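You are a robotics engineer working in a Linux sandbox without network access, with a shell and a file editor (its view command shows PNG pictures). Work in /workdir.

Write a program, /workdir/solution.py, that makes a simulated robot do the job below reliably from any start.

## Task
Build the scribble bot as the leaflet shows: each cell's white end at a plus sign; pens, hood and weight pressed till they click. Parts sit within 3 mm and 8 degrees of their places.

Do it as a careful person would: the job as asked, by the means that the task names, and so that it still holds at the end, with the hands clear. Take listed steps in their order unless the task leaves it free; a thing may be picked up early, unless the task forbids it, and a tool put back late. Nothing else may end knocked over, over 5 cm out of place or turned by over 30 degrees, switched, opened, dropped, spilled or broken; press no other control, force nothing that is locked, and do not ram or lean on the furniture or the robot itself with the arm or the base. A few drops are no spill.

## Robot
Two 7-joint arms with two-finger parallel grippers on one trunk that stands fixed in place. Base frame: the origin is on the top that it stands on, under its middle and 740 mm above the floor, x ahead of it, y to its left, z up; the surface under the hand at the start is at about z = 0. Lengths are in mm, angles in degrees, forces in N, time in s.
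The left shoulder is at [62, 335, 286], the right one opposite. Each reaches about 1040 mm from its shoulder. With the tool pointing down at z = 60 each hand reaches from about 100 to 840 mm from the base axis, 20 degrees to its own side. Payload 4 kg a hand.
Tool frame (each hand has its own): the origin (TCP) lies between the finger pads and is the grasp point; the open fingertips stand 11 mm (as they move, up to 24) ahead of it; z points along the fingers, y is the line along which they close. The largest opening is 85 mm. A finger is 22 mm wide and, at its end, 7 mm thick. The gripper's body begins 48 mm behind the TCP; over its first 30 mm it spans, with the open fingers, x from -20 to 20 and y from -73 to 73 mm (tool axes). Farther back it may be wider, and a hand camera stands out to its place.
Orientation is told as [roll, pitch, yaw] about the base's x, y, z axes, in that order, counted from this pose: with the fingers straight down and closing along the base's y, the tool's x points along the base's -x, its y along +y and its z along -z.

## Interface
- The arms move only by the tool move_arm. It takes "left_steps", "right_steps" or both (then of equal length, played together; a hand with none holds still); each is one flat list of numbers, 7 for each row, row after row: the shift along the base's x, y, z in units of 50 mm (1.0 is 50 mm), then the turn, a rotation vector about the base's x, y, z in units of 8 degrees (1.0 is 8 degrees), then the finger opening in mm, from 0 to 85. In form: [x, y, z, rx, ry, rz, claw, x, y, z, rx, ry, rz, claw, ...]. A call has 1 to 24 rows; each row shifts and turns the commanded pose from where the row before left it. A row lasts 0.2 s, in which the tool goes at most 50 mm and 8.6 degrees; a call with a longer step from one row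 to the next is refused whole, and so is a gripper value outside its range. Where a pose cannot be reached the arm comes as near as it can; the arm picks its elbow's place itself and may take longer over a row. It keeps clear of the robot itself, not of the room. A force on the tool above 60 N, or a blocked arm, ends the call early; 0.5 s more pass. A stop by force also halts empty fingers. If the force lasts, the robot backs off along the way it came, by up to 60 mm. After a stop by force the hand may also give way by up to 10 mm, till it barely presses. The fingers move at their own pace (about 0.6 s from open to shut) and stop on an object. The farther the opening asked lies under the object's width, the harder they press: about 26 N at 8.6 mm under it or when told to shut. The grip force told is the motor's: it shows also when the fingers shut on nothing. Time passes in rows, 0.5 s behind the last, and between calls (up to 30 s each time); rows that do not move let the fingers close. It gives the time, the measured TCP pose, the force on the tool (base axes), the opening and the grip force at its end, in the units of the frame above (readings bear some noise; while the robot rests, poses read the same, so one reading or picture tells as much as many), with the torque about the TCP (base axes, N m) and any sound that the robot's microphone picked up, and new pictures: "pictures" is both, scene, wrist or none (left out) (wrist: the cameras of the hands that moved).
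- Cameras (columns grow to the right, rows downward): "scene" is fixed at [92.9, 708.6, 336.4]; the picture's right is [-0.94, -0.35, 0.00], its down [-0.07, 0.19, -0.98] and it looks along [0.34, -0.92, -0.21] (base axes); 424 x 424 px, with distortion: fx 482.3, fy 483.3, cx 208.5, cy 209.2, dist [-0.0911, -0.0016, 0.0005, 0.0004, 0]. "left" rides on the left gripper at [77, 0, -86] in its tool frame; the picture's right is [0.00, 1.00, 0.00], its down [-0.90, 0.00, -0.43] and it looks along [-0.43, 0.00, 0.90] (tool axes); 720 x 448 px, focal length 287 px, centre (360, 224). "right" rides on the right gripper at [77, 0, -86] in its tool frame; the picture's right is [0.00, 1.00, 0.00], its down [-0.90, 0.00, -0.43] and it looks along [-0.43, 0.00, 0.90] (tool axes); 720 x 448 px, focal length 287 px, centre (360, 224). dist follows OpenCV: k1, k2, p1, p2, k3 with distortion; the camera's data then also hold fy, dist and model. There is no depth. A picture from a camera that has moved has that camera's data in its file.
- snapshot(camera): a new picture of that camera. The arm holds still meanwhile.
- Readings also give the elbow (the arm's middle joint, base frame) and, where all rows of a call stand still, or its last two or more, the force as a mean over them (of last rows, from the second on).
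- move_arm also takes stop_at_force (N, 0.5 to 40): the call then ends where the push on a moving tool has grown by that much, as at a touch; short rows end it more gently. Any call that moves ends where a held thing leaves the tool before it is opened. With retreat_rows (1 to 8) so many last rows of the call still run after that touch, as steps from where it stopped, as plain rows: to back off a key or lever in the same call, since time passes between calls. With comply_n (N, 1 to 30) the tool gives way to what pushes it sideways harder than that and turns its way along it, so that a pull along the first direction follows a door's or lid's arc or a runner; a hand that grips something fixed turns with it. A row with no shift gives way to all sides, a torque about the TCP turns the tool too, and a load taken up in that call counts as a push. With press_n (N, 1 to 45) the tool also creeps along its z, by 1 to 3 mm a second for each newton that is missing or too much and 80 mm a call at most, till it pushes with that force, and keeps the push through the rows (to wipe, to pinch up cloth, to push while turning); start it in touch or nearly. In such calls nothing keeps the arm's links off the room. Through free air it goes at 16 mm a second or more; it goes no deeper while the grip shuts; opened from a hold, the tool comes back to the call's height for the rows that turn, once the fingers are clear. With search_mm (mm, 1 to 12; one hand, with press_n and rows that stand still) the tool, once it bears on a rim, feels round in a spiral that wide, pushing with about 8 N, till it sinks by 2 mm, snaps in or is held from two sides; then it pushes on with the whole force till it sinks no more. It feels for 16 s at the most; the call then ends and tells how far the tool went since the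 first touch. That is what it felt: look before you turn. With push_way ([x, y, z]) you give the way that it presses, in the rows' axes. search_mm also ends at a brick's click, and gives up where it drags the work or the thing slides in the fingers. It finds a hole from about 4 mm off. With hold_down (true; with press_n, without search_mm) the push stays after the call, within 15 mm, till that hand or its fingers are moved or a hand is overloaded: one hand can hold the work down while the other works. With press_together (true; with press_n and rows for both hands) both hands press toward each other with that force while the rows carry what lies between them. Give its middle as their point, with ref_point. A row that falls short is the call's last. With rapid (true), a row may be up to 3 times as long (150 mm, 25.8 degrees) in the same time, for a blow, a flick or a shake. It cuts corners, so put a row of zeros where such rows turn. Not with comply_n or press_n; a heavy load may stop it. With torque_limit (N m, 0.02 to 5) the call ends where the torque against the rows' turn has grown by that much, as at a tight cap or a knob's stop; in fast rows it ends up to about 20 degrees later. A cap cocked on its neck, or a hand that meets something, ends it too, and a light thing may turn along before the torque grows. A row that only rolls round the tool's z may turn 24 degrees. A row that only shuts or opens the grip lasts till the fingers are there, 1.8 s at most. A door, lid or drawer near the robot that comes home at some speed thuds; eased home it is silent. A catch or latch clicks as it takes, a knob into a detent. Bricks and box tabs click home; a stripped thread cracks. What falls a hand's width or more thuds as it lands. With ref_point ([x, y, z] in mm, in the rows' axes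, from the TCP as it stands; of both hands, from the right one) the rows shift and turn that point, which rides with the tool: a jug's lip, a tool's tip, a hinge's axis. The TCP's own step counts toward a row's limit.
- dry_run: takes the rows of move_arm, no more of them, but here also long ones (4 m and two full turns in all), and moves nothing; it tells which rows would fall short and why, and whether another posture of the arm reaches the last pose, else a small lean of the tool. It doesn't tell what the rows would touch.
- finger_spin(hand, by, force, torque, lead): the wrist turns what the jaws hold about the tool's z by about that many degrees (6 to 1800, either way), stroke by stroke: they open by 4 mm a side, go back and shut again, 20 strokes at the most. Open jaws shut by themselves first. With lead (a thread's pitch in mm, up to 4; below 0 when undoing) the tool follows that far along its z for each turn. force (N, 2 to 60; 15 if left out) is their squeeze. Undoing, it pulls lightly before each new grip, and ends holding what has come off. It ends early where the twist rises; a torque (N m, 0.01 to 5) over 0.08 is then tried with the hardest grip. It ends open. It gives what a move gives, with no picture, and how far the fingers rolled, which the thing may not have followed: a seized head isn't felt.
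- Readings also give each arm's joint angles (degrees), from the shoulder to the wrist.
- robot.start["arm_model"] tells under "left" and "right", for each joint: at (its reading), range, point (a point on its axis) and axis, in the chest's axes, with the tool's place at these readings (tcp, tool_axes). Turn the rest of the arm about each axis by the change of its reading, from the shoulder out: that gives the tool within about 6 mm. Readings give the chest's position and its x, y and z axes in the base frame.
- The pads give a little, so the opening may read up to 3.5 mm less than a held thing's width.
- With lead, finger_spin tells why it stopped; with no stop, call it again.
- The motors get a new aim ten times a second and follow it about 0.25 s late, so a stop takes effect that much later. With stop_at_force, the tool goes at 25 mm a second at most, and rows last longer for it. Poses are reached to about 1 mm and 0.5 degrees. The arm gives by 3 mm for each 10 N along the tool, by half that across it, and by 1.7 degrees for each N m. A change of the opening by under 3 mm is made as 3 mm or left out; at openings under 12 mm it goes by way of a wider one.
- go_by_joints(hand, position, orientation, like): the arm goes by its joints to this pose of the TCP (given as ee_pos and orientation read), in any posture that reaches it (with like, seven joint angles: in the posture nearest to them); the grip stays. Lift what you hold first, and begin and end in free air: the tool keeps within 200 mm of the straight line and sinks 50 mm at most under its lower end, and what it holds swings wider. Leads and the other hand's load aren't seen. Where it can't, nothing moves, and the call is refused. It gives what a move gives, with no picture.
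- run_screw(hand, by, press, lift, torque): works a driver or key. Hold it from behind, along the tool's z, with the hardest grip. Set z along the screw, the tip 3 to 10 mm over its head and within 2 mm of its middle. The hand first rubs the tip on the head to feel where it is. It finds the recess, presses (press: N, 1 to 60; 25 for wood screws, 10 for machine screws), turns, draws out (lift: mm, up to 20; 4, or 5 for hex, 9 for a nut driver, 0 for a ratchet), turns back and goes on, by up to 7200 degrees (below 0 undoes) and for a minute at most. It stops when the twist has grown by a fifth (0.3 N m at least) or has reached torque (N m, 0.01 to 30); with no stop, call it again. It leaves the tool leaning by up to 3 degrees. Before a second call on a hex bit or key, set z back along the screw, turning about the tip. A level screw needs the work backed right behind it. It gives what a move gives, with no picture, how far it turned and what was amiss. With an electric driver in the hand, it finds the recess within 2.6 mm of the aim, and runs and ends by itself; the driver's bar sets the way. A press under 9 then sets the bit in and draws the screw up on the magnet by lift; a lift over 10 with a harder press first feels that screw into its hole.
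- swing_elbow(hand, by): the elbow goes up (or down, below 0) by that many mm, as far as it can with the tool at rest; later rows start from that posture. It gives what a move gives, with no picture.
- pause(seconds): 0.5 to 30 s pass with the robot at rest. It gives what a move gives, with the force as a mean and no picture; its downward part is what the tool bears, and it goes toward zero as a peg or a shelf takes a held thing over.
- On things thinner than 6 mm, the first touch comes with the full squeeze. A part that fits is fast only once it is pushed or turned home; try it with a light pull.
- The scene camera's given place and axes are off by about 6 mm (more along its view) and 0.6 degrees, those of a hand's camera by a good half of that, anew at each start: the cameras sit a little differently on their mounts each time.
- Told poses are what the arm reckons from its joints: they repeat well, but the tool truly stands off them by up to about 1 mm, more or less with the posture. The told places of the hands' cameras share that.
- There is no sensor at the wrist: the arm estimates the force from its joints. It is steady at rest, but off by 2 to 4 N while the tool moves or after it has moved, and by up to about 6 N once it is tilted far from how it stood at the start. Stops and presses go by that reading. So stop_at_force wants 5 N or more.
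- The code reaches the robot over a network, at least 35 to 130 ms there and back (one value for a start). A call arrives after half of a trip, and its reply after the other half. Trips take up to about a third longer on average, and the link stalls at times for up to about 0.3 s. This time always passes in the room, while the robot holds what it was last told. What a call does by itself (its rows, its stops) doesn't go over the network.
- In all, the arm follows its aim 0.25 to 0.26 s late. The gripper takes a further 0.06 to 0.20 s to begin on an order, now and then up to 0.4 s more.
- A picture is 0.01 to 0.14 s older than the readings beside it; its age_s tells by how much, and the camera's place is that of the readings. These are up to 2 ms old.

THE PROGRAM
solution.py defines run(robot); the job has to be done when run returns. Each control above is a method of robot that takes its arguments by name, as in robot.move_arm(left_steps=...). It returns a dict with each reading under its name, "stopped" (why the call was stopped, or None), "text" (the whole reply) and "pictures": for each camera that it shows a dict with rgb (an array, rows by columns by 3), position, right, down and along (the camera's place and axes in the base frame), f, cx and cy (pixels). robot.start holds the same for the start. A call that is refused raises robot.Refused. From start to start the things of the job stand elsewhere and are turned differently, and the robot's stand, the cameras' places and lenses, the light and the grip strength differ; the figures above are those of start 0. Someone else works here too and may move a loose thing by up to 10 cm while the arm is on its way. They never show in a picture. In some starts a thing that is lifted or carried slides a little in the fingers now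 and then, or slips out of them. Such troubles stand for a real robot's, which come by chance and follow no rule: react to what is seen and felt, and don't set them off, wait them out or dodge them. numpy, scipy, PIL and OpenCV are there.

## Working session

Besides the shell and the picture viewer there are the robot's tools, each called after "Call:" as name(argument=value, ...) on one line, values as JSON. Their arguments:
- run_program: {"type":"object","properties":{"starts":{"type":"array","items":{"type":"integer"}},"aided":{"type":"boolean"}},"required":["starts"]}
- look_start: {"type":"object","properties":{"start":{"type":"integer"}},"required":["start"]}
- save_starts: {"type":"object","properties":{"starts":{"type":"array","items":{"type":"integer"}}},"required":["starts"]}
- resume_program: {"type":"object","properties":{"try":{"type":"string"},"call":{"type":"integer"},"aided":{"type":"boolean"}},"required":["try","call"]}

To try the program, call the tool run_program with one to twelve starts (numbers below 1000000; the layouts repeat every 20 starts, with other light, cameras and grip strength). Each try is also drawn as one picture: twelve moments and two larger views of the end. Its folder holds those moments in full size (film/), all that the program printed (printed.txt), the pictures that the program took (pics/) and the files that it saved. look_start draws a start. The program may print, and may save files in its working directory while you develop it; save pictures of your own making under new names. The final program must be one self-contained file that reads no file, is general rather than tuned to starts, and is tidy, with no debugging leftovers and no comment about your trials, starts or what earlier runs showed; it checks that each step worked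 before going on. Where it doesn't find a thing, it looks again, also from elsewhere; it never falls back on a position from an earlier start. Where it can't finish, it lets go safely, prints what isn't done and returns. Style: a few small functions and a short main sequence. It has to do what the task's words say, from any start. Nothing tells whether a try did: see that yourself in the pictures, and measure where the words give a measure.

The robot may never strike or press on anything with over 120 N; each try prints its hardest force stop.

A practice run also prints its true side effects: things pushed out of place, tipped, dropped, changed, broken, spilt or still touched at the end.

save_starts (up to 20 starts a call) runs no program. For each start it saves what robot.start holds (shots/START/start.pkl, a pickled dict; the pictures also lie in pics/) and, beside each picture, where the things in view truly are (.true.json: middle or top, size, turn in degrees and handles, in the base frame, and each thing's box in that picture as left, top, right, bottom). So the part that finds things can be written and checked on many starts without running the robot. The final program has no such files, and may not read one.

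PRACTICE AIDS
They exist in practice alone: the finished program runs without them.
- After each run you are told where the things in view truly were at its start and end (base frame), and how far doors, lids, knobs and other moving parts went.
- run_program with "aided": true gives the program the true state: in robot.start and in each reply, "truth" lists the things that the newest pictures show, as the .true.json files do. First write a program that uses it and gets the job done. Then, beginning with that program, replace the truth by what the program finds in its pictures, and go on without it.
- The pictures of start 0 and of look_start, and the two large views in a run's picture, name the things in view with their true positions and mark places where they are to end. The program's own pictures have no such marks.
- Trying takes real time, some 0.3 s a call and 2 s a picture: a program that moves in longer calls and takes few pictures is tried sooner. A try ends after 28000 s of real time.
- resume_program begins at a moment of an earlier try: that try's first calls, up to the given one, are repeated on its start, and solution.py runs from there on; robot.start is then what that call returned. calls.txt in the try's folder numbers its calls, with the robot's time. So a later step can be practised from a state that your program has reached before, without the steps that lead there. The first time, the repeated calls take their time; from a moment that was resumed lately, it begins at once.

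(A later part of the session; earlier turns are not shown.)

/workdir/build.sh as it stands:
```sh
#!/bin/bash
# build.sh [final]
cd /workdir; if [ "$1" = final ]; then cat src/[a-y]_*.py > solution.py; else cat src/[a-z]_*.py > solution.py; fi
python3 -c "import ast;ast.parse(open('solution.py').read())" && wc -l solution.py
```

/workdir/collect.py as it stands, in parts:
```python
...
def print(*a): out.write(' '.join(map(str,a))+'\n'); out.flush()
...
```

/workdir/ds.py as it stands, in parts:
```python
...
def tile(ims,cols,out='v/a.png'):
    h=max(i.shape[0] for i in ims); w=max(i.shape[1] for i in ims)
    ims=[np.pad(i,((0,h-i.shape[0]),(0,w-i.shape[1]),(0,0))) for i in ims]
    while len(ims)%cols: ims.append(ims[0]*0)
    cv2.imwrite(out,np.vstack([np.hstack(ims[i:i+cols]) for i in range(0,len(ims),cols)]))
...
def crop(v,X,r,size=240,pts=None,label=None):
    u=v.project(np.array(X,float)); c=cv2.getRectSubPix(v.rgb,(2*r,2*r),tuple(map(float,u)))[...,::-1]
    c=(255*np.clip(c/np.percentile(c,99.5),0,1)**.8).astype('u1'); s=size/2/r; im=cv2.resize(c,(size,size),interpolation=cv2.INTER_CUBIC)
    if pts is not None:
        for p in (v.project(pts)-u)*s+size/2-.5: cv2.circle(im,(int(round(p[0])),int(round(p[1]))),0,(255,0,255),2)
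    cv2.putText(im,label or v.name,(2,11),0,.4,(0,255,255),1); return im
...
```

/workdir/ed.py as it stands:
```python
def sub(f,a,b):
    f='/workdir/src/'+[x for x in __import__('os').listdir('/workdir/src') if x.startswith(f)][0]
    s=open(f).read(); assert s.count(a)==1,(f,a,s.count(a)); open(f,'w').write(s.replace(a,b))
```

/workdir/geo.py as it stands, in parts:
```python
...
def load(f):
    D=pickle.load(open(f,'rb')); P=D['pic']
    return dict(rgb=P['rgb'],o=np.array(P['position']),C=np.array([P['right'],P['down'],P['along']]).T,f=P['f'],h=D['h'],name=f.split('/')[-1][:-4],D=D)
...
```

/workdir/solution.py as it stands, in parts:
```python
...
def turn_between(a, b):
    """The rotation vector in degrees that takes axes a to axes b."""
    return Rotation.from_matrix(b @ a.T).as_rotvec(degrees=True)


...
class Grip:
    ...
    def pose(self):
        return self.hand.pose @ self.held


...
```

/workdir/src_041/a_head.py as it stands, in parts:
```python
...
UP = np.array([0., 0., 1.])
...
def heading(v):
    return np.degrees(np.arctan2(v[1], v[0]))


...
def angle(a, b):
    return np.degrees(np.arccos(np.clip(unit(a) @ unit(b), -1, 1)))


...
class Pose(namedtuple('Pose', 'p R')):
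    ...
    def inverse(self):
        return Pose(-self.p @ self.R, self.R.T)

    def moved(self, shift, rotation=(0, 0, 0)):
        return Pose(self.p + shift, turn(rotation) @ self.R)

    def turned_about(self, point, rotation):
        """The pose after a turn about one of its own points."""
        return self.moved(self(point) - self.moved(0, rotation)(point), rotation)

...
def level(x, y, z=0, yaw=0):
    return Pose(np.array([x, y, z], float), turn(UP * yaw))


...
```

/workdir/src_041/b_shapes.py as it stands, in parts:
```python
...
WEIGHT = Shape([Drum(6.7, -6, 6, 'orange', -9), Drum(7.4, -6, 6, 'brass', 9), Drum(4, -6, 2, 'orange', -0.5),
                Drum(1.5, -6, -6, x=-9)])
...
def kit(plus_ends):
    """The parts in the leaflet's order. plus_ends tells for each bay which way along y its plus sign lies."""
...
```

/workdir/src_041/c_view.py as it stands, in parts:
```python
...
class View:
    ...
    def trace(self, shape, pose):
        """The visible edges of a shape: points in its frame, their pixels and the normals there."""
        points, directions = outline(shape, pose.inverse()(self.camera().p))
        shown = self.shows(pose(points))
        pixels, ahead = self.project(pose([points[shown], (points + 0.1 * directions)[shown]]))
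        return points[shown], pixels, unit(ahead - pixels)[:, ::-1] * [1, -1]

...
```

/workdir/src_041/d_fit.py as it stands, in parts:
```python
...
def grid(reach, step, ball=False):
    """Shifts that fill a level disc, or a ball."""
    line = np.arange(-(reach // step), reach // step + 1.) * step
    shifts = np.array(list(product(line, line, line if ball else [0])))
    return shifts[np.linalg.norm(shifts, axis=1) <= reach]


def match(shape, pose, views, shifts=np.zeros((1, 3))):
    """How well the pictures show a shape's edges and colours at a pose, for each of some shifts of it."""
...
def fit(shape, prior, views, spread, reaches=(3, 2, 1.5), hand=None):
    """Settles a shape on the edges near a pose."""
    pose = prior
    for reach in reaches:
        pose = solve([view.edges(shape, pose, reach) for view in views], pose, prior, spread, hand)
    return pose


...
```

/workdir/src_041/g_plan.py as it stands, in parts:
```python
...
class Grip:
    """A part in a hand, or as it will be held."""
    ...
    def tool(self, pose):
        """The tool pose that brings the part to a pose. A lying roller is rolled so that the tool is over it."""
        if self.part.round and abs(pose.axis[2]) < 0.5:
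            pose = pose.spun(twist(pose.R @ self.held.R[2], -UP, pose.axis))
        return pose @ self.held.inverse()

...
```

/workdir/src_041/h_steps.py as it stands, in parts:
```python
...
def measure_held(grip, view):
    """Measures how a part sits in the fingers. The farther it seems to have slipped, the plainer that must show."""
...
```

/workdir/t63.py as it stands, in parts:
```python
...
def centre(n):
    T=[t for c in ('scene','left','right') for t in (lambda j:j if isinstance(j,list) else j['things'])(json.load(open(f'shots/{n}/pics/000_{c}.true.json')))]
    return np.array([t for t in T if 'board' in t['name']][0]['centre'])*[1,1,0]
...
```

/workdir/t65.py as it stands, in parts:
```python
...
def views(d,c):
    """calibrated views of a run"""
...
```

View /workdir/v/a.png

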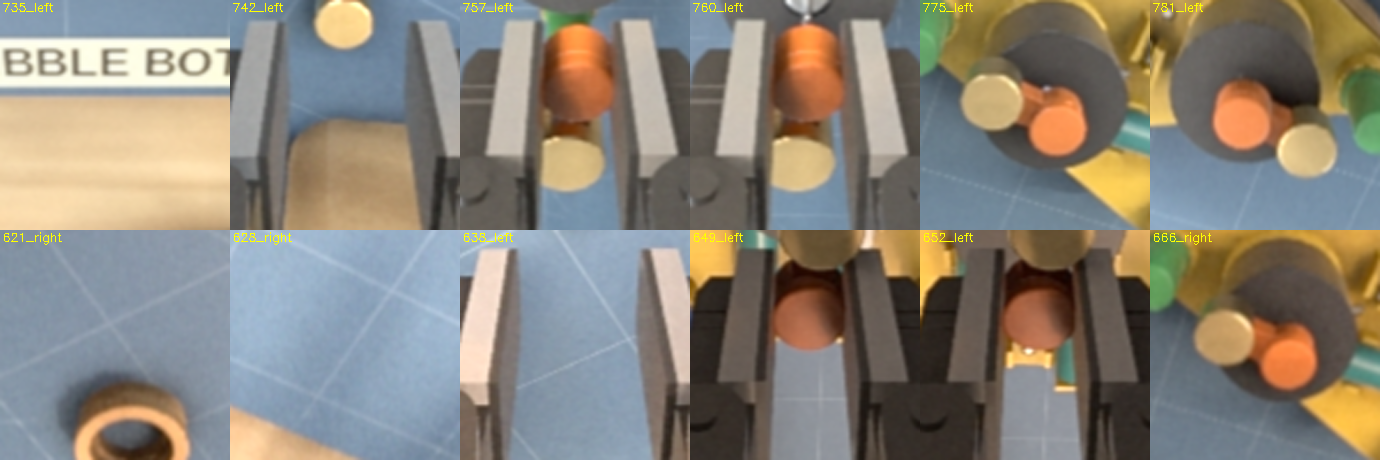

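```bash
cd /workdir && grep -n "def turned_about" -A5 src/a_head.py; grep -n "def spun" -A4 src/a_head.py; cat > t66.py <<'E'
from t65 import *
from t63 import centre
from multiprocessing import Pool
TRUE={517:-89,531:-88,500:-95,501:-91,502:-90,503:-88,504:-90,506:-90,507:-89,508:-89,509:-91,607:-90,636:-89,608:-91,626:-89,656:-89,610:-90,651:-90,658:-90,644:-90,603:-90,642:-89,615:-90,8240:-89,31741:-90,705:-96,52009:-90,912:-90,640013:-91,2714:-90,88817:-87,1219:-90,47025:-91,333:-90,999999:-91}
def get(n):
    d=glob.glob(f'runs/04[056]_start{n}')[0]; c=centre(n%20); V=views(d,c); seat=level(*c[:2])@kit((1,-1))[-1].seat
    I=[i for i in range(len(V)-1) if V[i].hand is V[i+1].hand and 19<V[i].tool.p[2]-V[i+1].tool.p[2]<29 and np.linalg.norm((V[i].tool.p-seat.p)[:2])<30 and V[i].tool.p[2]<186]
    a,b=V[I[-1]],V[I[-1]+1]
    for v in (a,b): v.width=13.5; v.hand=types.SimpleNamespace(mount=v.hand.mount,lens=v.hand.lens,board_tone=v.hand.board_tone)
    return n,a,b,a.tool.inverse()@seat.moved(UP*43)
if __name__=='__main__':
    with Pool(2) as p: pickle.dump(p.map(get,TRUE),open('wt.pkl','wb'))
E
time python3 t66.py
```

```text
74:    def turned_about(self, point, rotation):
75-        """The pose after a turn about one of its own points."""
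76-        return self.moved(self(point) - self.moved(0, rotation)(point), rotation)
77-
78-    def spun(self, degrees):
79-        return Pose(self.p, self.R @ turn(UP * degrees))
78:    def spun(self, degrees):
79-        return Pose(self.p, self.R @ turn(UP * degrees))
80-
81-    def at_height(self, z):
82-        return Pose(np.r_[self.p[:2], z], self.R)
real	3m20.248s
user	6m12.773s
sys	0m7.218s
```

```bash
cd /workdir && cat > t67.py <<'E'
from t66 import *
D=pickle.load(open('wt.pkl','rb')); part=kit((1,-1))[-1]
def new(grip, view, doubt=0.003):
    shape, point = grip.part.shape, np.array(grip.hold.point)
    views = [copy(view)]; views[0].tool = level(0, 0)
    held = grip.held.moved([0, -grip.held(point)[1], 0])
    twists=np.arange(-16,17,1)
    P=[held.turned_about(point, by*held.axis) for by in twists]
    sc=np.array([match(shape,p,views,grid(1.5,.5)).max() for p in P])
    grip.held=P[np.argmax(sc-doubt*abs(twists))]
    measure_held(grip,view)
    return twists[np.argmax(sc-doubt*abs(twists))], sc.max()-sc[16]
def yaw(v,g): return heading((v.tool@g.held).R[:,0])
E0=[];E1=[]
for n,a,b,h in D:
    g=Grip(None,part,part.holds[0],h,9); measure_held(g,a); pred=g.tool(a.tool.moved(-UP*43)@h); measure_held(g,b)
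    k=Grip(None,part,part.holds[0],h,9); r=new(k,a),new(k,b)
    e=TRUE[n]+90; e1=e+yaw(b,g)-yaw(b,k); E0.append(e);E1.append(e1)
    print(n,'tilt %.0f'%angle(a.tool.axis,-UP),'replay %.1f'%(heading(pred.R[:,1])-heading(b.tool.R[:,1])),'old err',e,'new err %.1f'%e1,np.round(r,2).tolist(),'dhub',k.held([-9,0,-6])-g.held([-9,0,-6]))
print(np.std(E0),np.std(E1),np.abs(E0).max(),np.abs(E1).max())
E
python3 t67.py
```

```text
517 tilt 0 replay 359.5 old err 1 new err 1.0 [[1.0, 0.01], [0.0, 0.0]] dhub [ 0.02  0.01 -0.02]
531 tilt 0 replay -0.7 old err 2 new err 2.1 [[0.0, 0.0], [-1.0, 0.01]] dhub [ 0.02 -0.01 -0.01]
500 tilt 0 replay -0.1 old err -5 new err 0.1 [[-6.0, 0.12], [0.0, 0.0]] dhub [-0.57  0.13  0.1 ]
501 tilt 0 replay 0.4 old err -1 new err -0.9 [[1.0, 0.0], [-1.0, 0.0]] dhub [-0.01 -0.   -0.01]
502 tilt 0 replay -358.0 old err 0 new err 0.1 [[1.0, 0.01], [2.0, 0.03]] dhub [ 0.02 -0.05 -0.01]
503 tilt 0 replay -0.0 old err 2 new err 2.0 [[-1.0, 0.01], [0.0, 0.0]] dhub [0.01 0.   0.  ]
504 tilt 0 replay 358.1 old err 0 new err -0.0 [[0.0, 0.01], [0.0, 0.0]] dhub [-0.  0.  0.]
506 tilt 0 replay -359.1 old err 0 new err 0.0 [[0.0, 0.0], [0.0, 0.0]] dhub [ 0. -0. -0.]
507 tilt 0 replay -1.4 old err 1 new err 1.1 [[-2.0, 0.03], [0.0, 0.0]] dhub [-0.12  0.02  0.12]
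508 tilt 0 replay 0.7 old err 1 new err 1.0 [[-1.0, 0.01], [1.0, 0.0]] dhub [ 0.07 -0.02 -0.12]
509 tilt 0 replay -1.0 old err -1 new err -1.0 [[0.0, 0.04], [0.0, 0.01]] dhub [0. 0. 0.]
607 tilt 0 replay 355.7 old err 0 new err 4.9 [[-1.0, 0.01], [-2.0, 0.03]] dhub [ 0.06  0.14 -0.21]
636 tilt 0 replay 0.3 old err 1 new err 0.9 [[0.0, 0.0], [1.0, 0.02]] dhub [-0.07  0.01  0.05]
608 tilt 0 replay 0.6 old err -1 new err 0.4 [[1.0, 0.01], [0.0, 0.0]] dhub [ 0.07 -0.43  0.04]
626 tilt 0 replay 0.1 old err 1 new err 1.0 [[-2.0, 0.02], [-1.0, 0.0]] dhub [-0.02 -0.02  0.02]
656 tilt 0 replay 0.6 old err 1 new err 1.0 [[-3.0, 0.03], [0.0, 0.0]] dhub [ 0.04 -0.02 -0.03]
610 tilt 0 replay -359.6 old err 0 new err -0.0 [[0.0, 0.0], [-1.0, 0.02]] dhub [-0.01  0.01  0.01]
651 tilt 0 replay 0.2 old err 0 new err -0.0 [[0.0, 0.0], [0.0, 0.0]] dhub [ 0.02  0.   -0.03]
658 tilt 0 replay 359.5 old err 0 new err 0.0 [[1.0, 0.01], [0.0, 0.0]] dhub [ 0.01 -0.01 -0.  ]
644 tilt 0 replay 0.6 old err 0 new err 0.0 [[-1.0, 0.01], [0.0, 0.0]] dhub [-0.06 -0.    0.15]
603 tilt 0 replay -358.3 old err 0 new err -0.0 [[0.0, 0.0], [0.0, 0.0]] dhub [-0.  0. -0.]
642 tilt 0 replay -0.1 old err 1 new err 1.2 [[-1.0, 0.01], [-1.0, 0.01]] dhub [-0.04  0.01  0.03]
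615 tilt 15 replay -0.0 old err 0 new err -0.0 [[0.0, 0.0], [0.0, 0.0]] dhub [-0.  0.  0.]
8240 tilt 0 replay -1.0 old err 1 new err 1.1 [[-2.0, 0.02], [0.0, 0.0]] dhub [ 0.06  0.01 -0.01]
31741 tilt 0 replay 358.3 old err 0 new err 3.0 [[-3.0, 0.04], [-2.0, 0.01]] dhub [ 0.23  0.04 -0.93]
705 tilt 0 replay 0.6 old err -6 new err -1.7 [[-4.0, 0.03], [0.0, 0.0]] dhub [-0.55 -0.03  0.97]
52009 tilt 0 replay -360.0 old err 0 new err 0.0 [[0.0, 0.0], [0.0, 0.0]] dhub [ 0.  0. -0.]
912 tilt 0 replay -0.8 old err 0 new err 0.1 [[0.0, 0.0], [1.0, 0.0]] dhub [ 0.01 -0.02  0.02]
640013 tilt 0 replay 0.3 old err -1 new err -1.8 [[0.0, 0.0], [1.0, 0.01]] dhub [0.02 0.04 0.29]
2714 tilt 0 replay -359.4 old err 0 new err -0.0 [[2.0, 0.01], [1.0, 0.01]] dhub [ 0.08 -0.02 -0.13]
88817 tilt 0 replay -0.3 old err 3 new err 3.0 [[0.0, 0.0], [0.0, 0.0]] dhub [0. 0. 0.]
1219 tilt 0 replay -0.3 old err 0 new err -0.0 [[0.0, 0.0], [0.0, 0.0]] dhub [-0.  0. -0.]
47025 tilt 0 replay 0.3 old err -1 new err -1.2 [[1.0, 0.01], [0.0, 0.0]] dhub [ 0.12  0.01 -0.15]
333 tilt 0 replay 0.8 old err 0 new err 0.0 [[0.0, 0.0], [0.0, 0.0]] dhub [ 0. -0. -0.]
999999 tilt 0 replay 0.5 old err -1 new err -1.2 [[1.0, 0.01], [1.0, 0.01]] dhub [-0.01 -0.    0.04]
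1.6202796432866085 1.3422950745312772 6 4.9420390480367615
```

```bash
cd /workdir && python3 - <<'E'
from ed import sub
sub('h','''def measure_held(grip, view):
''','''def twisted(shape, pose, point, views):
    """A pose turned a little about the shape's axis at a point, to where the pictures show it best."""
    twists = np.arange(-16, 17)
    poses = [pose.turned_about(point, by * pose.axis) for by in twists]
    scores = [match(shape, pose, views, grid(1.5, 0.5)).max() for pose in poses]
    return poses[np.argmax(scores - 0.003 * abs(twists))]


def measure_held(grip, view):
''')
sub('h','''    held = grip.held.moved([0, -grip.held(point)[1], 0])
''','''    held = grip.held.moved([0, -grip.held(point)[1], 0])
    held = held if grip.part.round else twisted(shape, held, point, views)
''')
sub('h','''    straight = angle(pose.axis, seat.axis) < 7 if part.round else np.linalg.norm(turn_between(pose.R, seat.R)) < 6
''','''    straight = (angle(pose.axis, seat.axis) if part.round else np.linalg.norm(turn_between(pose.R, seat.R))) < 7
''')
sub('h','for attempt in range(12):','for attempt in range(16):')
E
cat > t68.py <<'E'
from t66 import *
D=pickle.load(open('wt.pkl','rb')); part=kit((1,-1))[-1]
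# against the true twist in the fingers: true end yaw less the tool's yaw in the last picture (valid where the last correction was small)
E=[]
for n,a,b,h in D:
    g=Grip(None,part,part.holds[0],h,9); measure_held(g,a); measure_held(g,b)
    E.append((n,round(heading((b.tool@g.held).R[:,0])-TRUE[n],1)))
print([(n,float(e)) for n,e in E]); print(np.std([e for _,e in E]))
# a slid weight (swung about the closing line) must not be disturbed by the twist search
worst=0
for n,a,b,h in D[::3]:
    for sw,sh in ((20,0),(-30,0),(0,5),(0,-5)):
        g=Grip(None,part,part.holds[0],h,9); measure_held(g,a); ref=g.held
        k=Grip(None,part,part.holds[0],h.turned_about(np.array([-9,0,0.]),(0,sw,0)).moved([sh,0,0]),9); measure_held(k,a); measure_held(k,b)
        print(n,sw,sh,'%.0fdeg %.1fmm'%(np.linalg.norm(turn_between(ref.R,k.held.R)),np.linalg.norm(ref.p-k.held.p)),end=' | ')
    print()
E
python3 t68.py; ./build.sh final; awk 'length>120' solution.py | wc -l
```

```text
[(517, -0.5), (531, -2.2), (500, -0.2), (501, 0.4), (502, 0.1), (503, -1.4), (504, 2.3), (506, -0.9), (507, -0.5), (508, -1.2), (509, -6.9), (607, 0.6), (636, -1.3), (608, -0.7), (626, -1.1), (656, -2.1), (610, -0.5), (651, -0.2), (658, 0.7), (644, -0.5), (603, -0.4), (642, -1.0), (615, -0.2), (8240, -1.1), (31741, 0.5), (705, 0.5), (52009, 0.1), (912, 1.4), (640013, 2.2), (2714, 0.2), (88817, -3.3), (1219, 0.1), (47025, 1.1), (333, -0.8), (999999, 1.1)]
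1.5903946372019797
517 20 0 3deg 2.1mm | 517 -30 0 29deg 3.7mm | 517 0 5 2deg 0.8mm | 517 0 -5 1deg 1.9mm | 
501 20 0 1deg 1.5mm | 501 -30 0 0deg 1.2mm | 501 0 5 0deg 0.1mm | 501 0 -5 0deg 1.3mm | 
504 20 0 66deg 9.6mm | 504 -30 0 2deg 0.8mm | 504 0 5 1deg 2.7mm | 504 0 -5 2deg 0.6mm | 
508 20 0 2deg 0.6mm | 508 -30 0 2deg 0.4mm | 508 0 5 2deg 1.8mm | 508 0 -5 1deg 1.6mm | 
636 20 0 17deg 3.4mm | 636 -30 0 28deg 1.2mm | 636 0 5 1deg 1.7mm | 636 0 -5 3deg 4.6mm | 
656 20 0 3deg 3.3mm | 656 -30 0 2deg 1.6mm | 656 0 5 0deg 0.7mm | 656 0 -5 3deg 3.3mm | 
658 20 0 0deg 0.4mm | 658 -30 0 26deg 5.0mm | 658 0 5 0deg 1.6mm | 658 0 -5 0deg 0.2mm | 
642 20 0 1deg 0.7mm | 642 -30 0 29deg 3.9mm | 642 0 5 1deg 1.3mm | 642 0 -5 1deg 1.9mm | 
31741 20 0 32deg 4.9mm | 31741 -30 0 28deg 6.3mm | 31741 0 5 0deg 0.1mm | 31741 0 -5 5deg 6.1mm | 
912 20 0 1deg 0.5mm | 912 -30 0 28deg 4.0mm | 912 0 5 1deg 0.3mm | 912 0 -5 5deg 5.6mm | 
88817 20 0 57deg 8.4mm | 88817 -30 0 57deg 7.2mm | 88817 0 5 2deg 3.9mm | 88817 0 -5 1deg 6.3mm | 
333 20 0 0deg 0.4mm | 333 -30 0 0deg 0.1mm | 333 0 5 0deg 0.5mm | 333 0 -5 0deg 0.3mm | 
1315 solution.py
0
```

```bash
cd /workdir && cat > t69.py <<'E'
from t66 import *
import ds
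D=pickle.load(open('wt.pkl','rb')); part=kit((1,-1))[-1]; tw=ds.twisted
def run(old,h,a,b):
    ds.twisted=(lambda s,p,*r:p) if old else tw
    g=Grip(None,part,part.holds[0],h,9); measure_held(g,a); h1=g.held; measure_held(g,b); return h1,g.held
for n,a,b,h in D:
    if n in (509,88817):
        for old in (1,0): h1,h2=run(old,h,a,b); print(n,'old' if old else 'new','yaw at a %.1f, at b %.1f'%(heading((a.tool@h1).R[:,0]),heading((b.tool@h2).R[:,0])),'true end',TRUE[n])
R=[]
for n,a,b,h in D[::2]:
    ref=run(0,h,a,b)[1]
    for sw,sh in ((20,0),(-30,0),(0,5),(0,-5)):
        r=[]
        for old in (1,0):
            k=run(old,h.turned_about(np.array([-9,0,0.]),(0,sw,0)).moved([sh,0,0]),a,b)[1]
            r+=[np.linalg.norm(turn_between(ref.R,k.R)),np.linalg.norm(ref.p-k.p)]
        R.append([sw,sh]+r)
R=np.array(R)
for i in range(4): r=R[i::4]; print(r[0,:2],'good old',((r[:,2]<7)&(r[:,3]<2.5)).sum(),'new',((r[:,4]<7)&(r[:,5]<2.5)).sum(),'of',len(r),'| >7deg old',(r[:,2]>7).sum(),'new',(r[:,4]>7).sum())
E
python3 t69.py
```

```text
509 old yaw at a -99.9, at b -97.9 true end -91
509 new yaw at a -99.9, at b -97.9 true end -91
88817 old yaw at a -90.1, at b -90.3 true end -87
88817 new yaw at a -90.1, at b -90.3 true end -87
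[20.  0.] good old 14 new 11 of 18 | >7deg old 4 new 7
[-30.   0.] good old 9 new 9 of 18 | >7deg old 9 new 9
[0. 5.] good old 14 new 12 of 18 | >7deg old 1 new 0
[ 0. -5.] good old 13 new 11 of 18 | >7deg old 1 new 2
```

```bash
cd /workdir && python3 - <<'E'
from ed import sub
sub('h','''    held = held if grip.part.round else twisted(shape, held, point, views)
''','')
sub('h','''    """A pose turned a little about the shape's axis at a point, to where the pictures show it best."""
    twists = np.arange(-16, 17)
    poses = [pose.turned_about(point, by * pose.axis) for by in twists]
    scores = [match(shape, pose, views, grid(1.5, 0.5)).max() for pose in poses]
    return poses[np.argmax(scores - 0.003 * abs(twists))]
''','''    """A held shape's pose, twisted about its axis at a point if the pictures show it better so."""
    twists = np.arange(-16, 17, 2)
    poses = [pose.turned_about(point, by * pose.axis) for by in twists]
    best = np.argmax([match(shape, pose, views, grid(1.5, 0.5)).max() for pose in poses] - 0.003 * abs(twists))
    other = fit(shape, poses[best], views, (1.5, 0.3, 0.5, 0.5, 2, 3))
    return other if match(shape, other, views)[0] > match(shape, pose, views)[0] + 0.01 else pose
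''')
sub('h','''match(shape, held, views)[0] + 0.12 else held
''','''match(shape, held, views)[0] + 0.12 else held
    if not grip.part.round:
        grip.held = twisted(shape, grip.held, point, views)
''')
E
cat >> t69.py <<'E'
out=[]
for n,a,b,h in D:
    o,k=run(1,h,a,b)[1],run(0,h,a,b)[1]; f=lambda x:round(float(heading((b.tool@x).R[:,0])-TRUE[n]),1)
    if abs(f(o)-f(k))>.5: out.append((n,f(o),f(k),np.round(k([-9,0,-6])-o([-9,0,-6]),1).tolist()))
print(out)
# larger twists than were guessed
for t in (6,-6,11,-11):
    r=[]
    for n,a,b,h in D[::2]:
        ref=run(0,h,a,b)[1]; g=ref.turned_about(np.array([-9,0,0.]),t*ref.axis)
        r.append([np.linalg.norm(turn_between(ref.R,run(old,g,a,b)[1].R)) for old in (1,0)])
    r=np.array(r); print('twist',t,'>4deg old/new',(r>4).sum(0),'max',r.max(0))
E
python3 t69.py
```

```text
509 old yaw at a -99.9, at b -97.9 true end -91
509 new yaw at a -96.9, at b -94.4 true end -91
88817 old yaw at a -90.1, at b -90.3 true end -87
88817 new yaw at a -90.1, at b -90.5 true end -87
[20.  0.] good old 14 new 14 of 18 | >7deg old 4 new 4
[-30.   0.] good old 9 new 9 of 18 | >7deg old 9 new 9
[0. 5.] good old 15 new 15 of 18 | >7deg old 1 new 0
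[ 0. -5.] good old 13 new 14 of 18 | >7deg old 1 new 1
[(500, 4.8, 0.9, [-0.7, 0.4, 0.3]), (509, -6.9, -3.4, [0.0, -0.1, -0.0]), (607, 5.6, 0.9, [-0.3, 0.4, -0.2]), (636, -1.4, 0.1, [-0.2, 0.0, 0.1]), (31741, 3.5, 0.8, [0.3, 0.1, -0.4]), (705, 4.7, 0.6, [0.0, -0.0, 0.2])]
twist 6 >4deg old/new [9 2] max [11.35  9.66]
twist -6 >4deg old/new [4 2] max [11.35  8.48]
twist 11 >4deg old/new [16  2] max [19.46 12.92]
twist -11 >4deg old/new [13  2] max [16.31 13.5 ]
```

```bash
cd /workdir && cat > t70.py <<'E'
from t66 import *
import ds
D=pickle.load(open('wt.pkl','rb')); part=kit((1,-1))[-1]; tw=ds.twisted; ims=[]
for n,a,b,h in D:
    if n in (509,705):
        for v in (a,b):
            ims.append(crop(v,v.tool([0,0,8]),42,300,label=f'{n}'))
        for old in (1,0):
            ds.twisted=(lambda s,p,*r:p) if old else tw
            g=Grip(None,part,part.holds[0],h,9); measure_held(g,a); measure_held(g,b)
            P=b.tool@g.held; pts=b.trace(WEIGHT,P)[0]
            ims.append(crop(b,b.tool([0,0,8]),42,300,P(pts),('old' if old else 'new')+' %.2f'%match(WEIGHT,P,[b])[0])); print(n,old,g.held([-9,0,0]),g.held.axis,match(WEIGHT,P,[b]))
        print([round(float(match(WEIGHT,b.tool@g.held.turned_about(np.array([-9,0,0.]),t*g.held.axis),[b],grid(1.5,.5)).max()),2) for t in range(-8,9,2)])
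tile(ims,4)
E
python3 t70.py
```

```text
509 1 [ 0.51 -0.11 13.49] [-0.81  0.04 -0.58] [0.39]
509 0 [ 0.53 -0.14 13.45] [-0.81  0.04 -0.58] [0.4]
[0.38, 0.41, 0.42, 0.41, 0.42, 0.43, 0.43, 0.43, 0.42]
705 1 [ 0.4   0.53 19.5 ] [-0.01 -0.01 -1.  ] [0.78]
705 0 [ 0.13  0.48 19.75] [-0.06 -0.01 -1.  ] [0.82]
[0.67, 0.71, 0.76, 0.81, 0.82, 0.79, 0.79, 0.8, 0.77]
```

View /workdir/v/a.png

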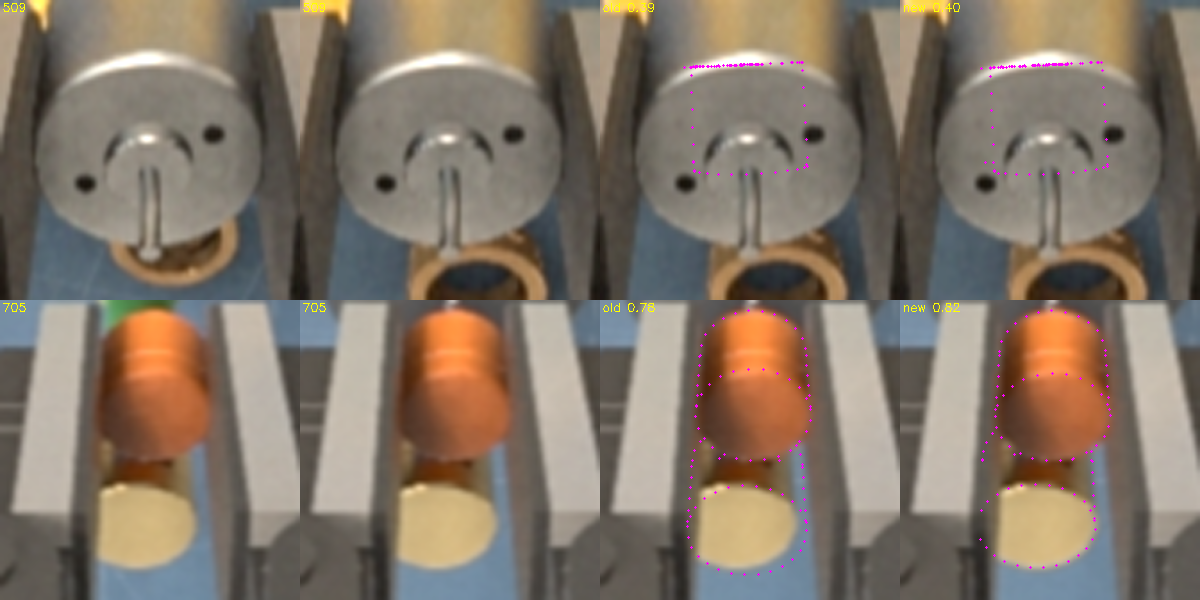

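```bash
cd /workdir && ./build.sh final && awk 'length>120' solution.py | wc -l && cp solution.py solution_047.py && rm -rf src_047 && cp -r src src_047 && diff solution_041.py solution.py
```

```text
1317 solution.py
0
1112a1113,1121
> def twisted(shape, pose, point, views):
>     """A held shape's pose, twisted about its axis at a point if the pictures show it better so."""
>     twists = np.arange(-16, 17, 2)
>     poses = [pose.turned_about(point, by * pose.axis) for by in twists]
>     best = np.argmax([match(shape, pose, views, grid(1.5, 0.5)).max() for pose in poses] - 0.003 * abs(twists))
>     other = fit(shape, poses[best], views, (1.5, 0.3, 0.5, 0.5, 2, 3))
>     return other if match(shape, other, views)[0] > match(shape, pose, views)[0] + 0.01 else pose
> 
> 
1126a1136,1137
>     if not grip.part.round:
>         grip.held = twisted(shape, grip.held, point, views)
1211c1222
<     straight = angle(pose.axis, seat.axis) < 7 if part.round else np.linalg.norm(turn_between(pose.R, seat.R)) < 6
---
>     straight = (angle(pose.axis, seat.axis) if part.round else np.linalg.norm(turn_between(pose.R, seat.R))) < 7
1252c1263
<     for attempt in range(12):
---
>     for attempt in range(16):
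```

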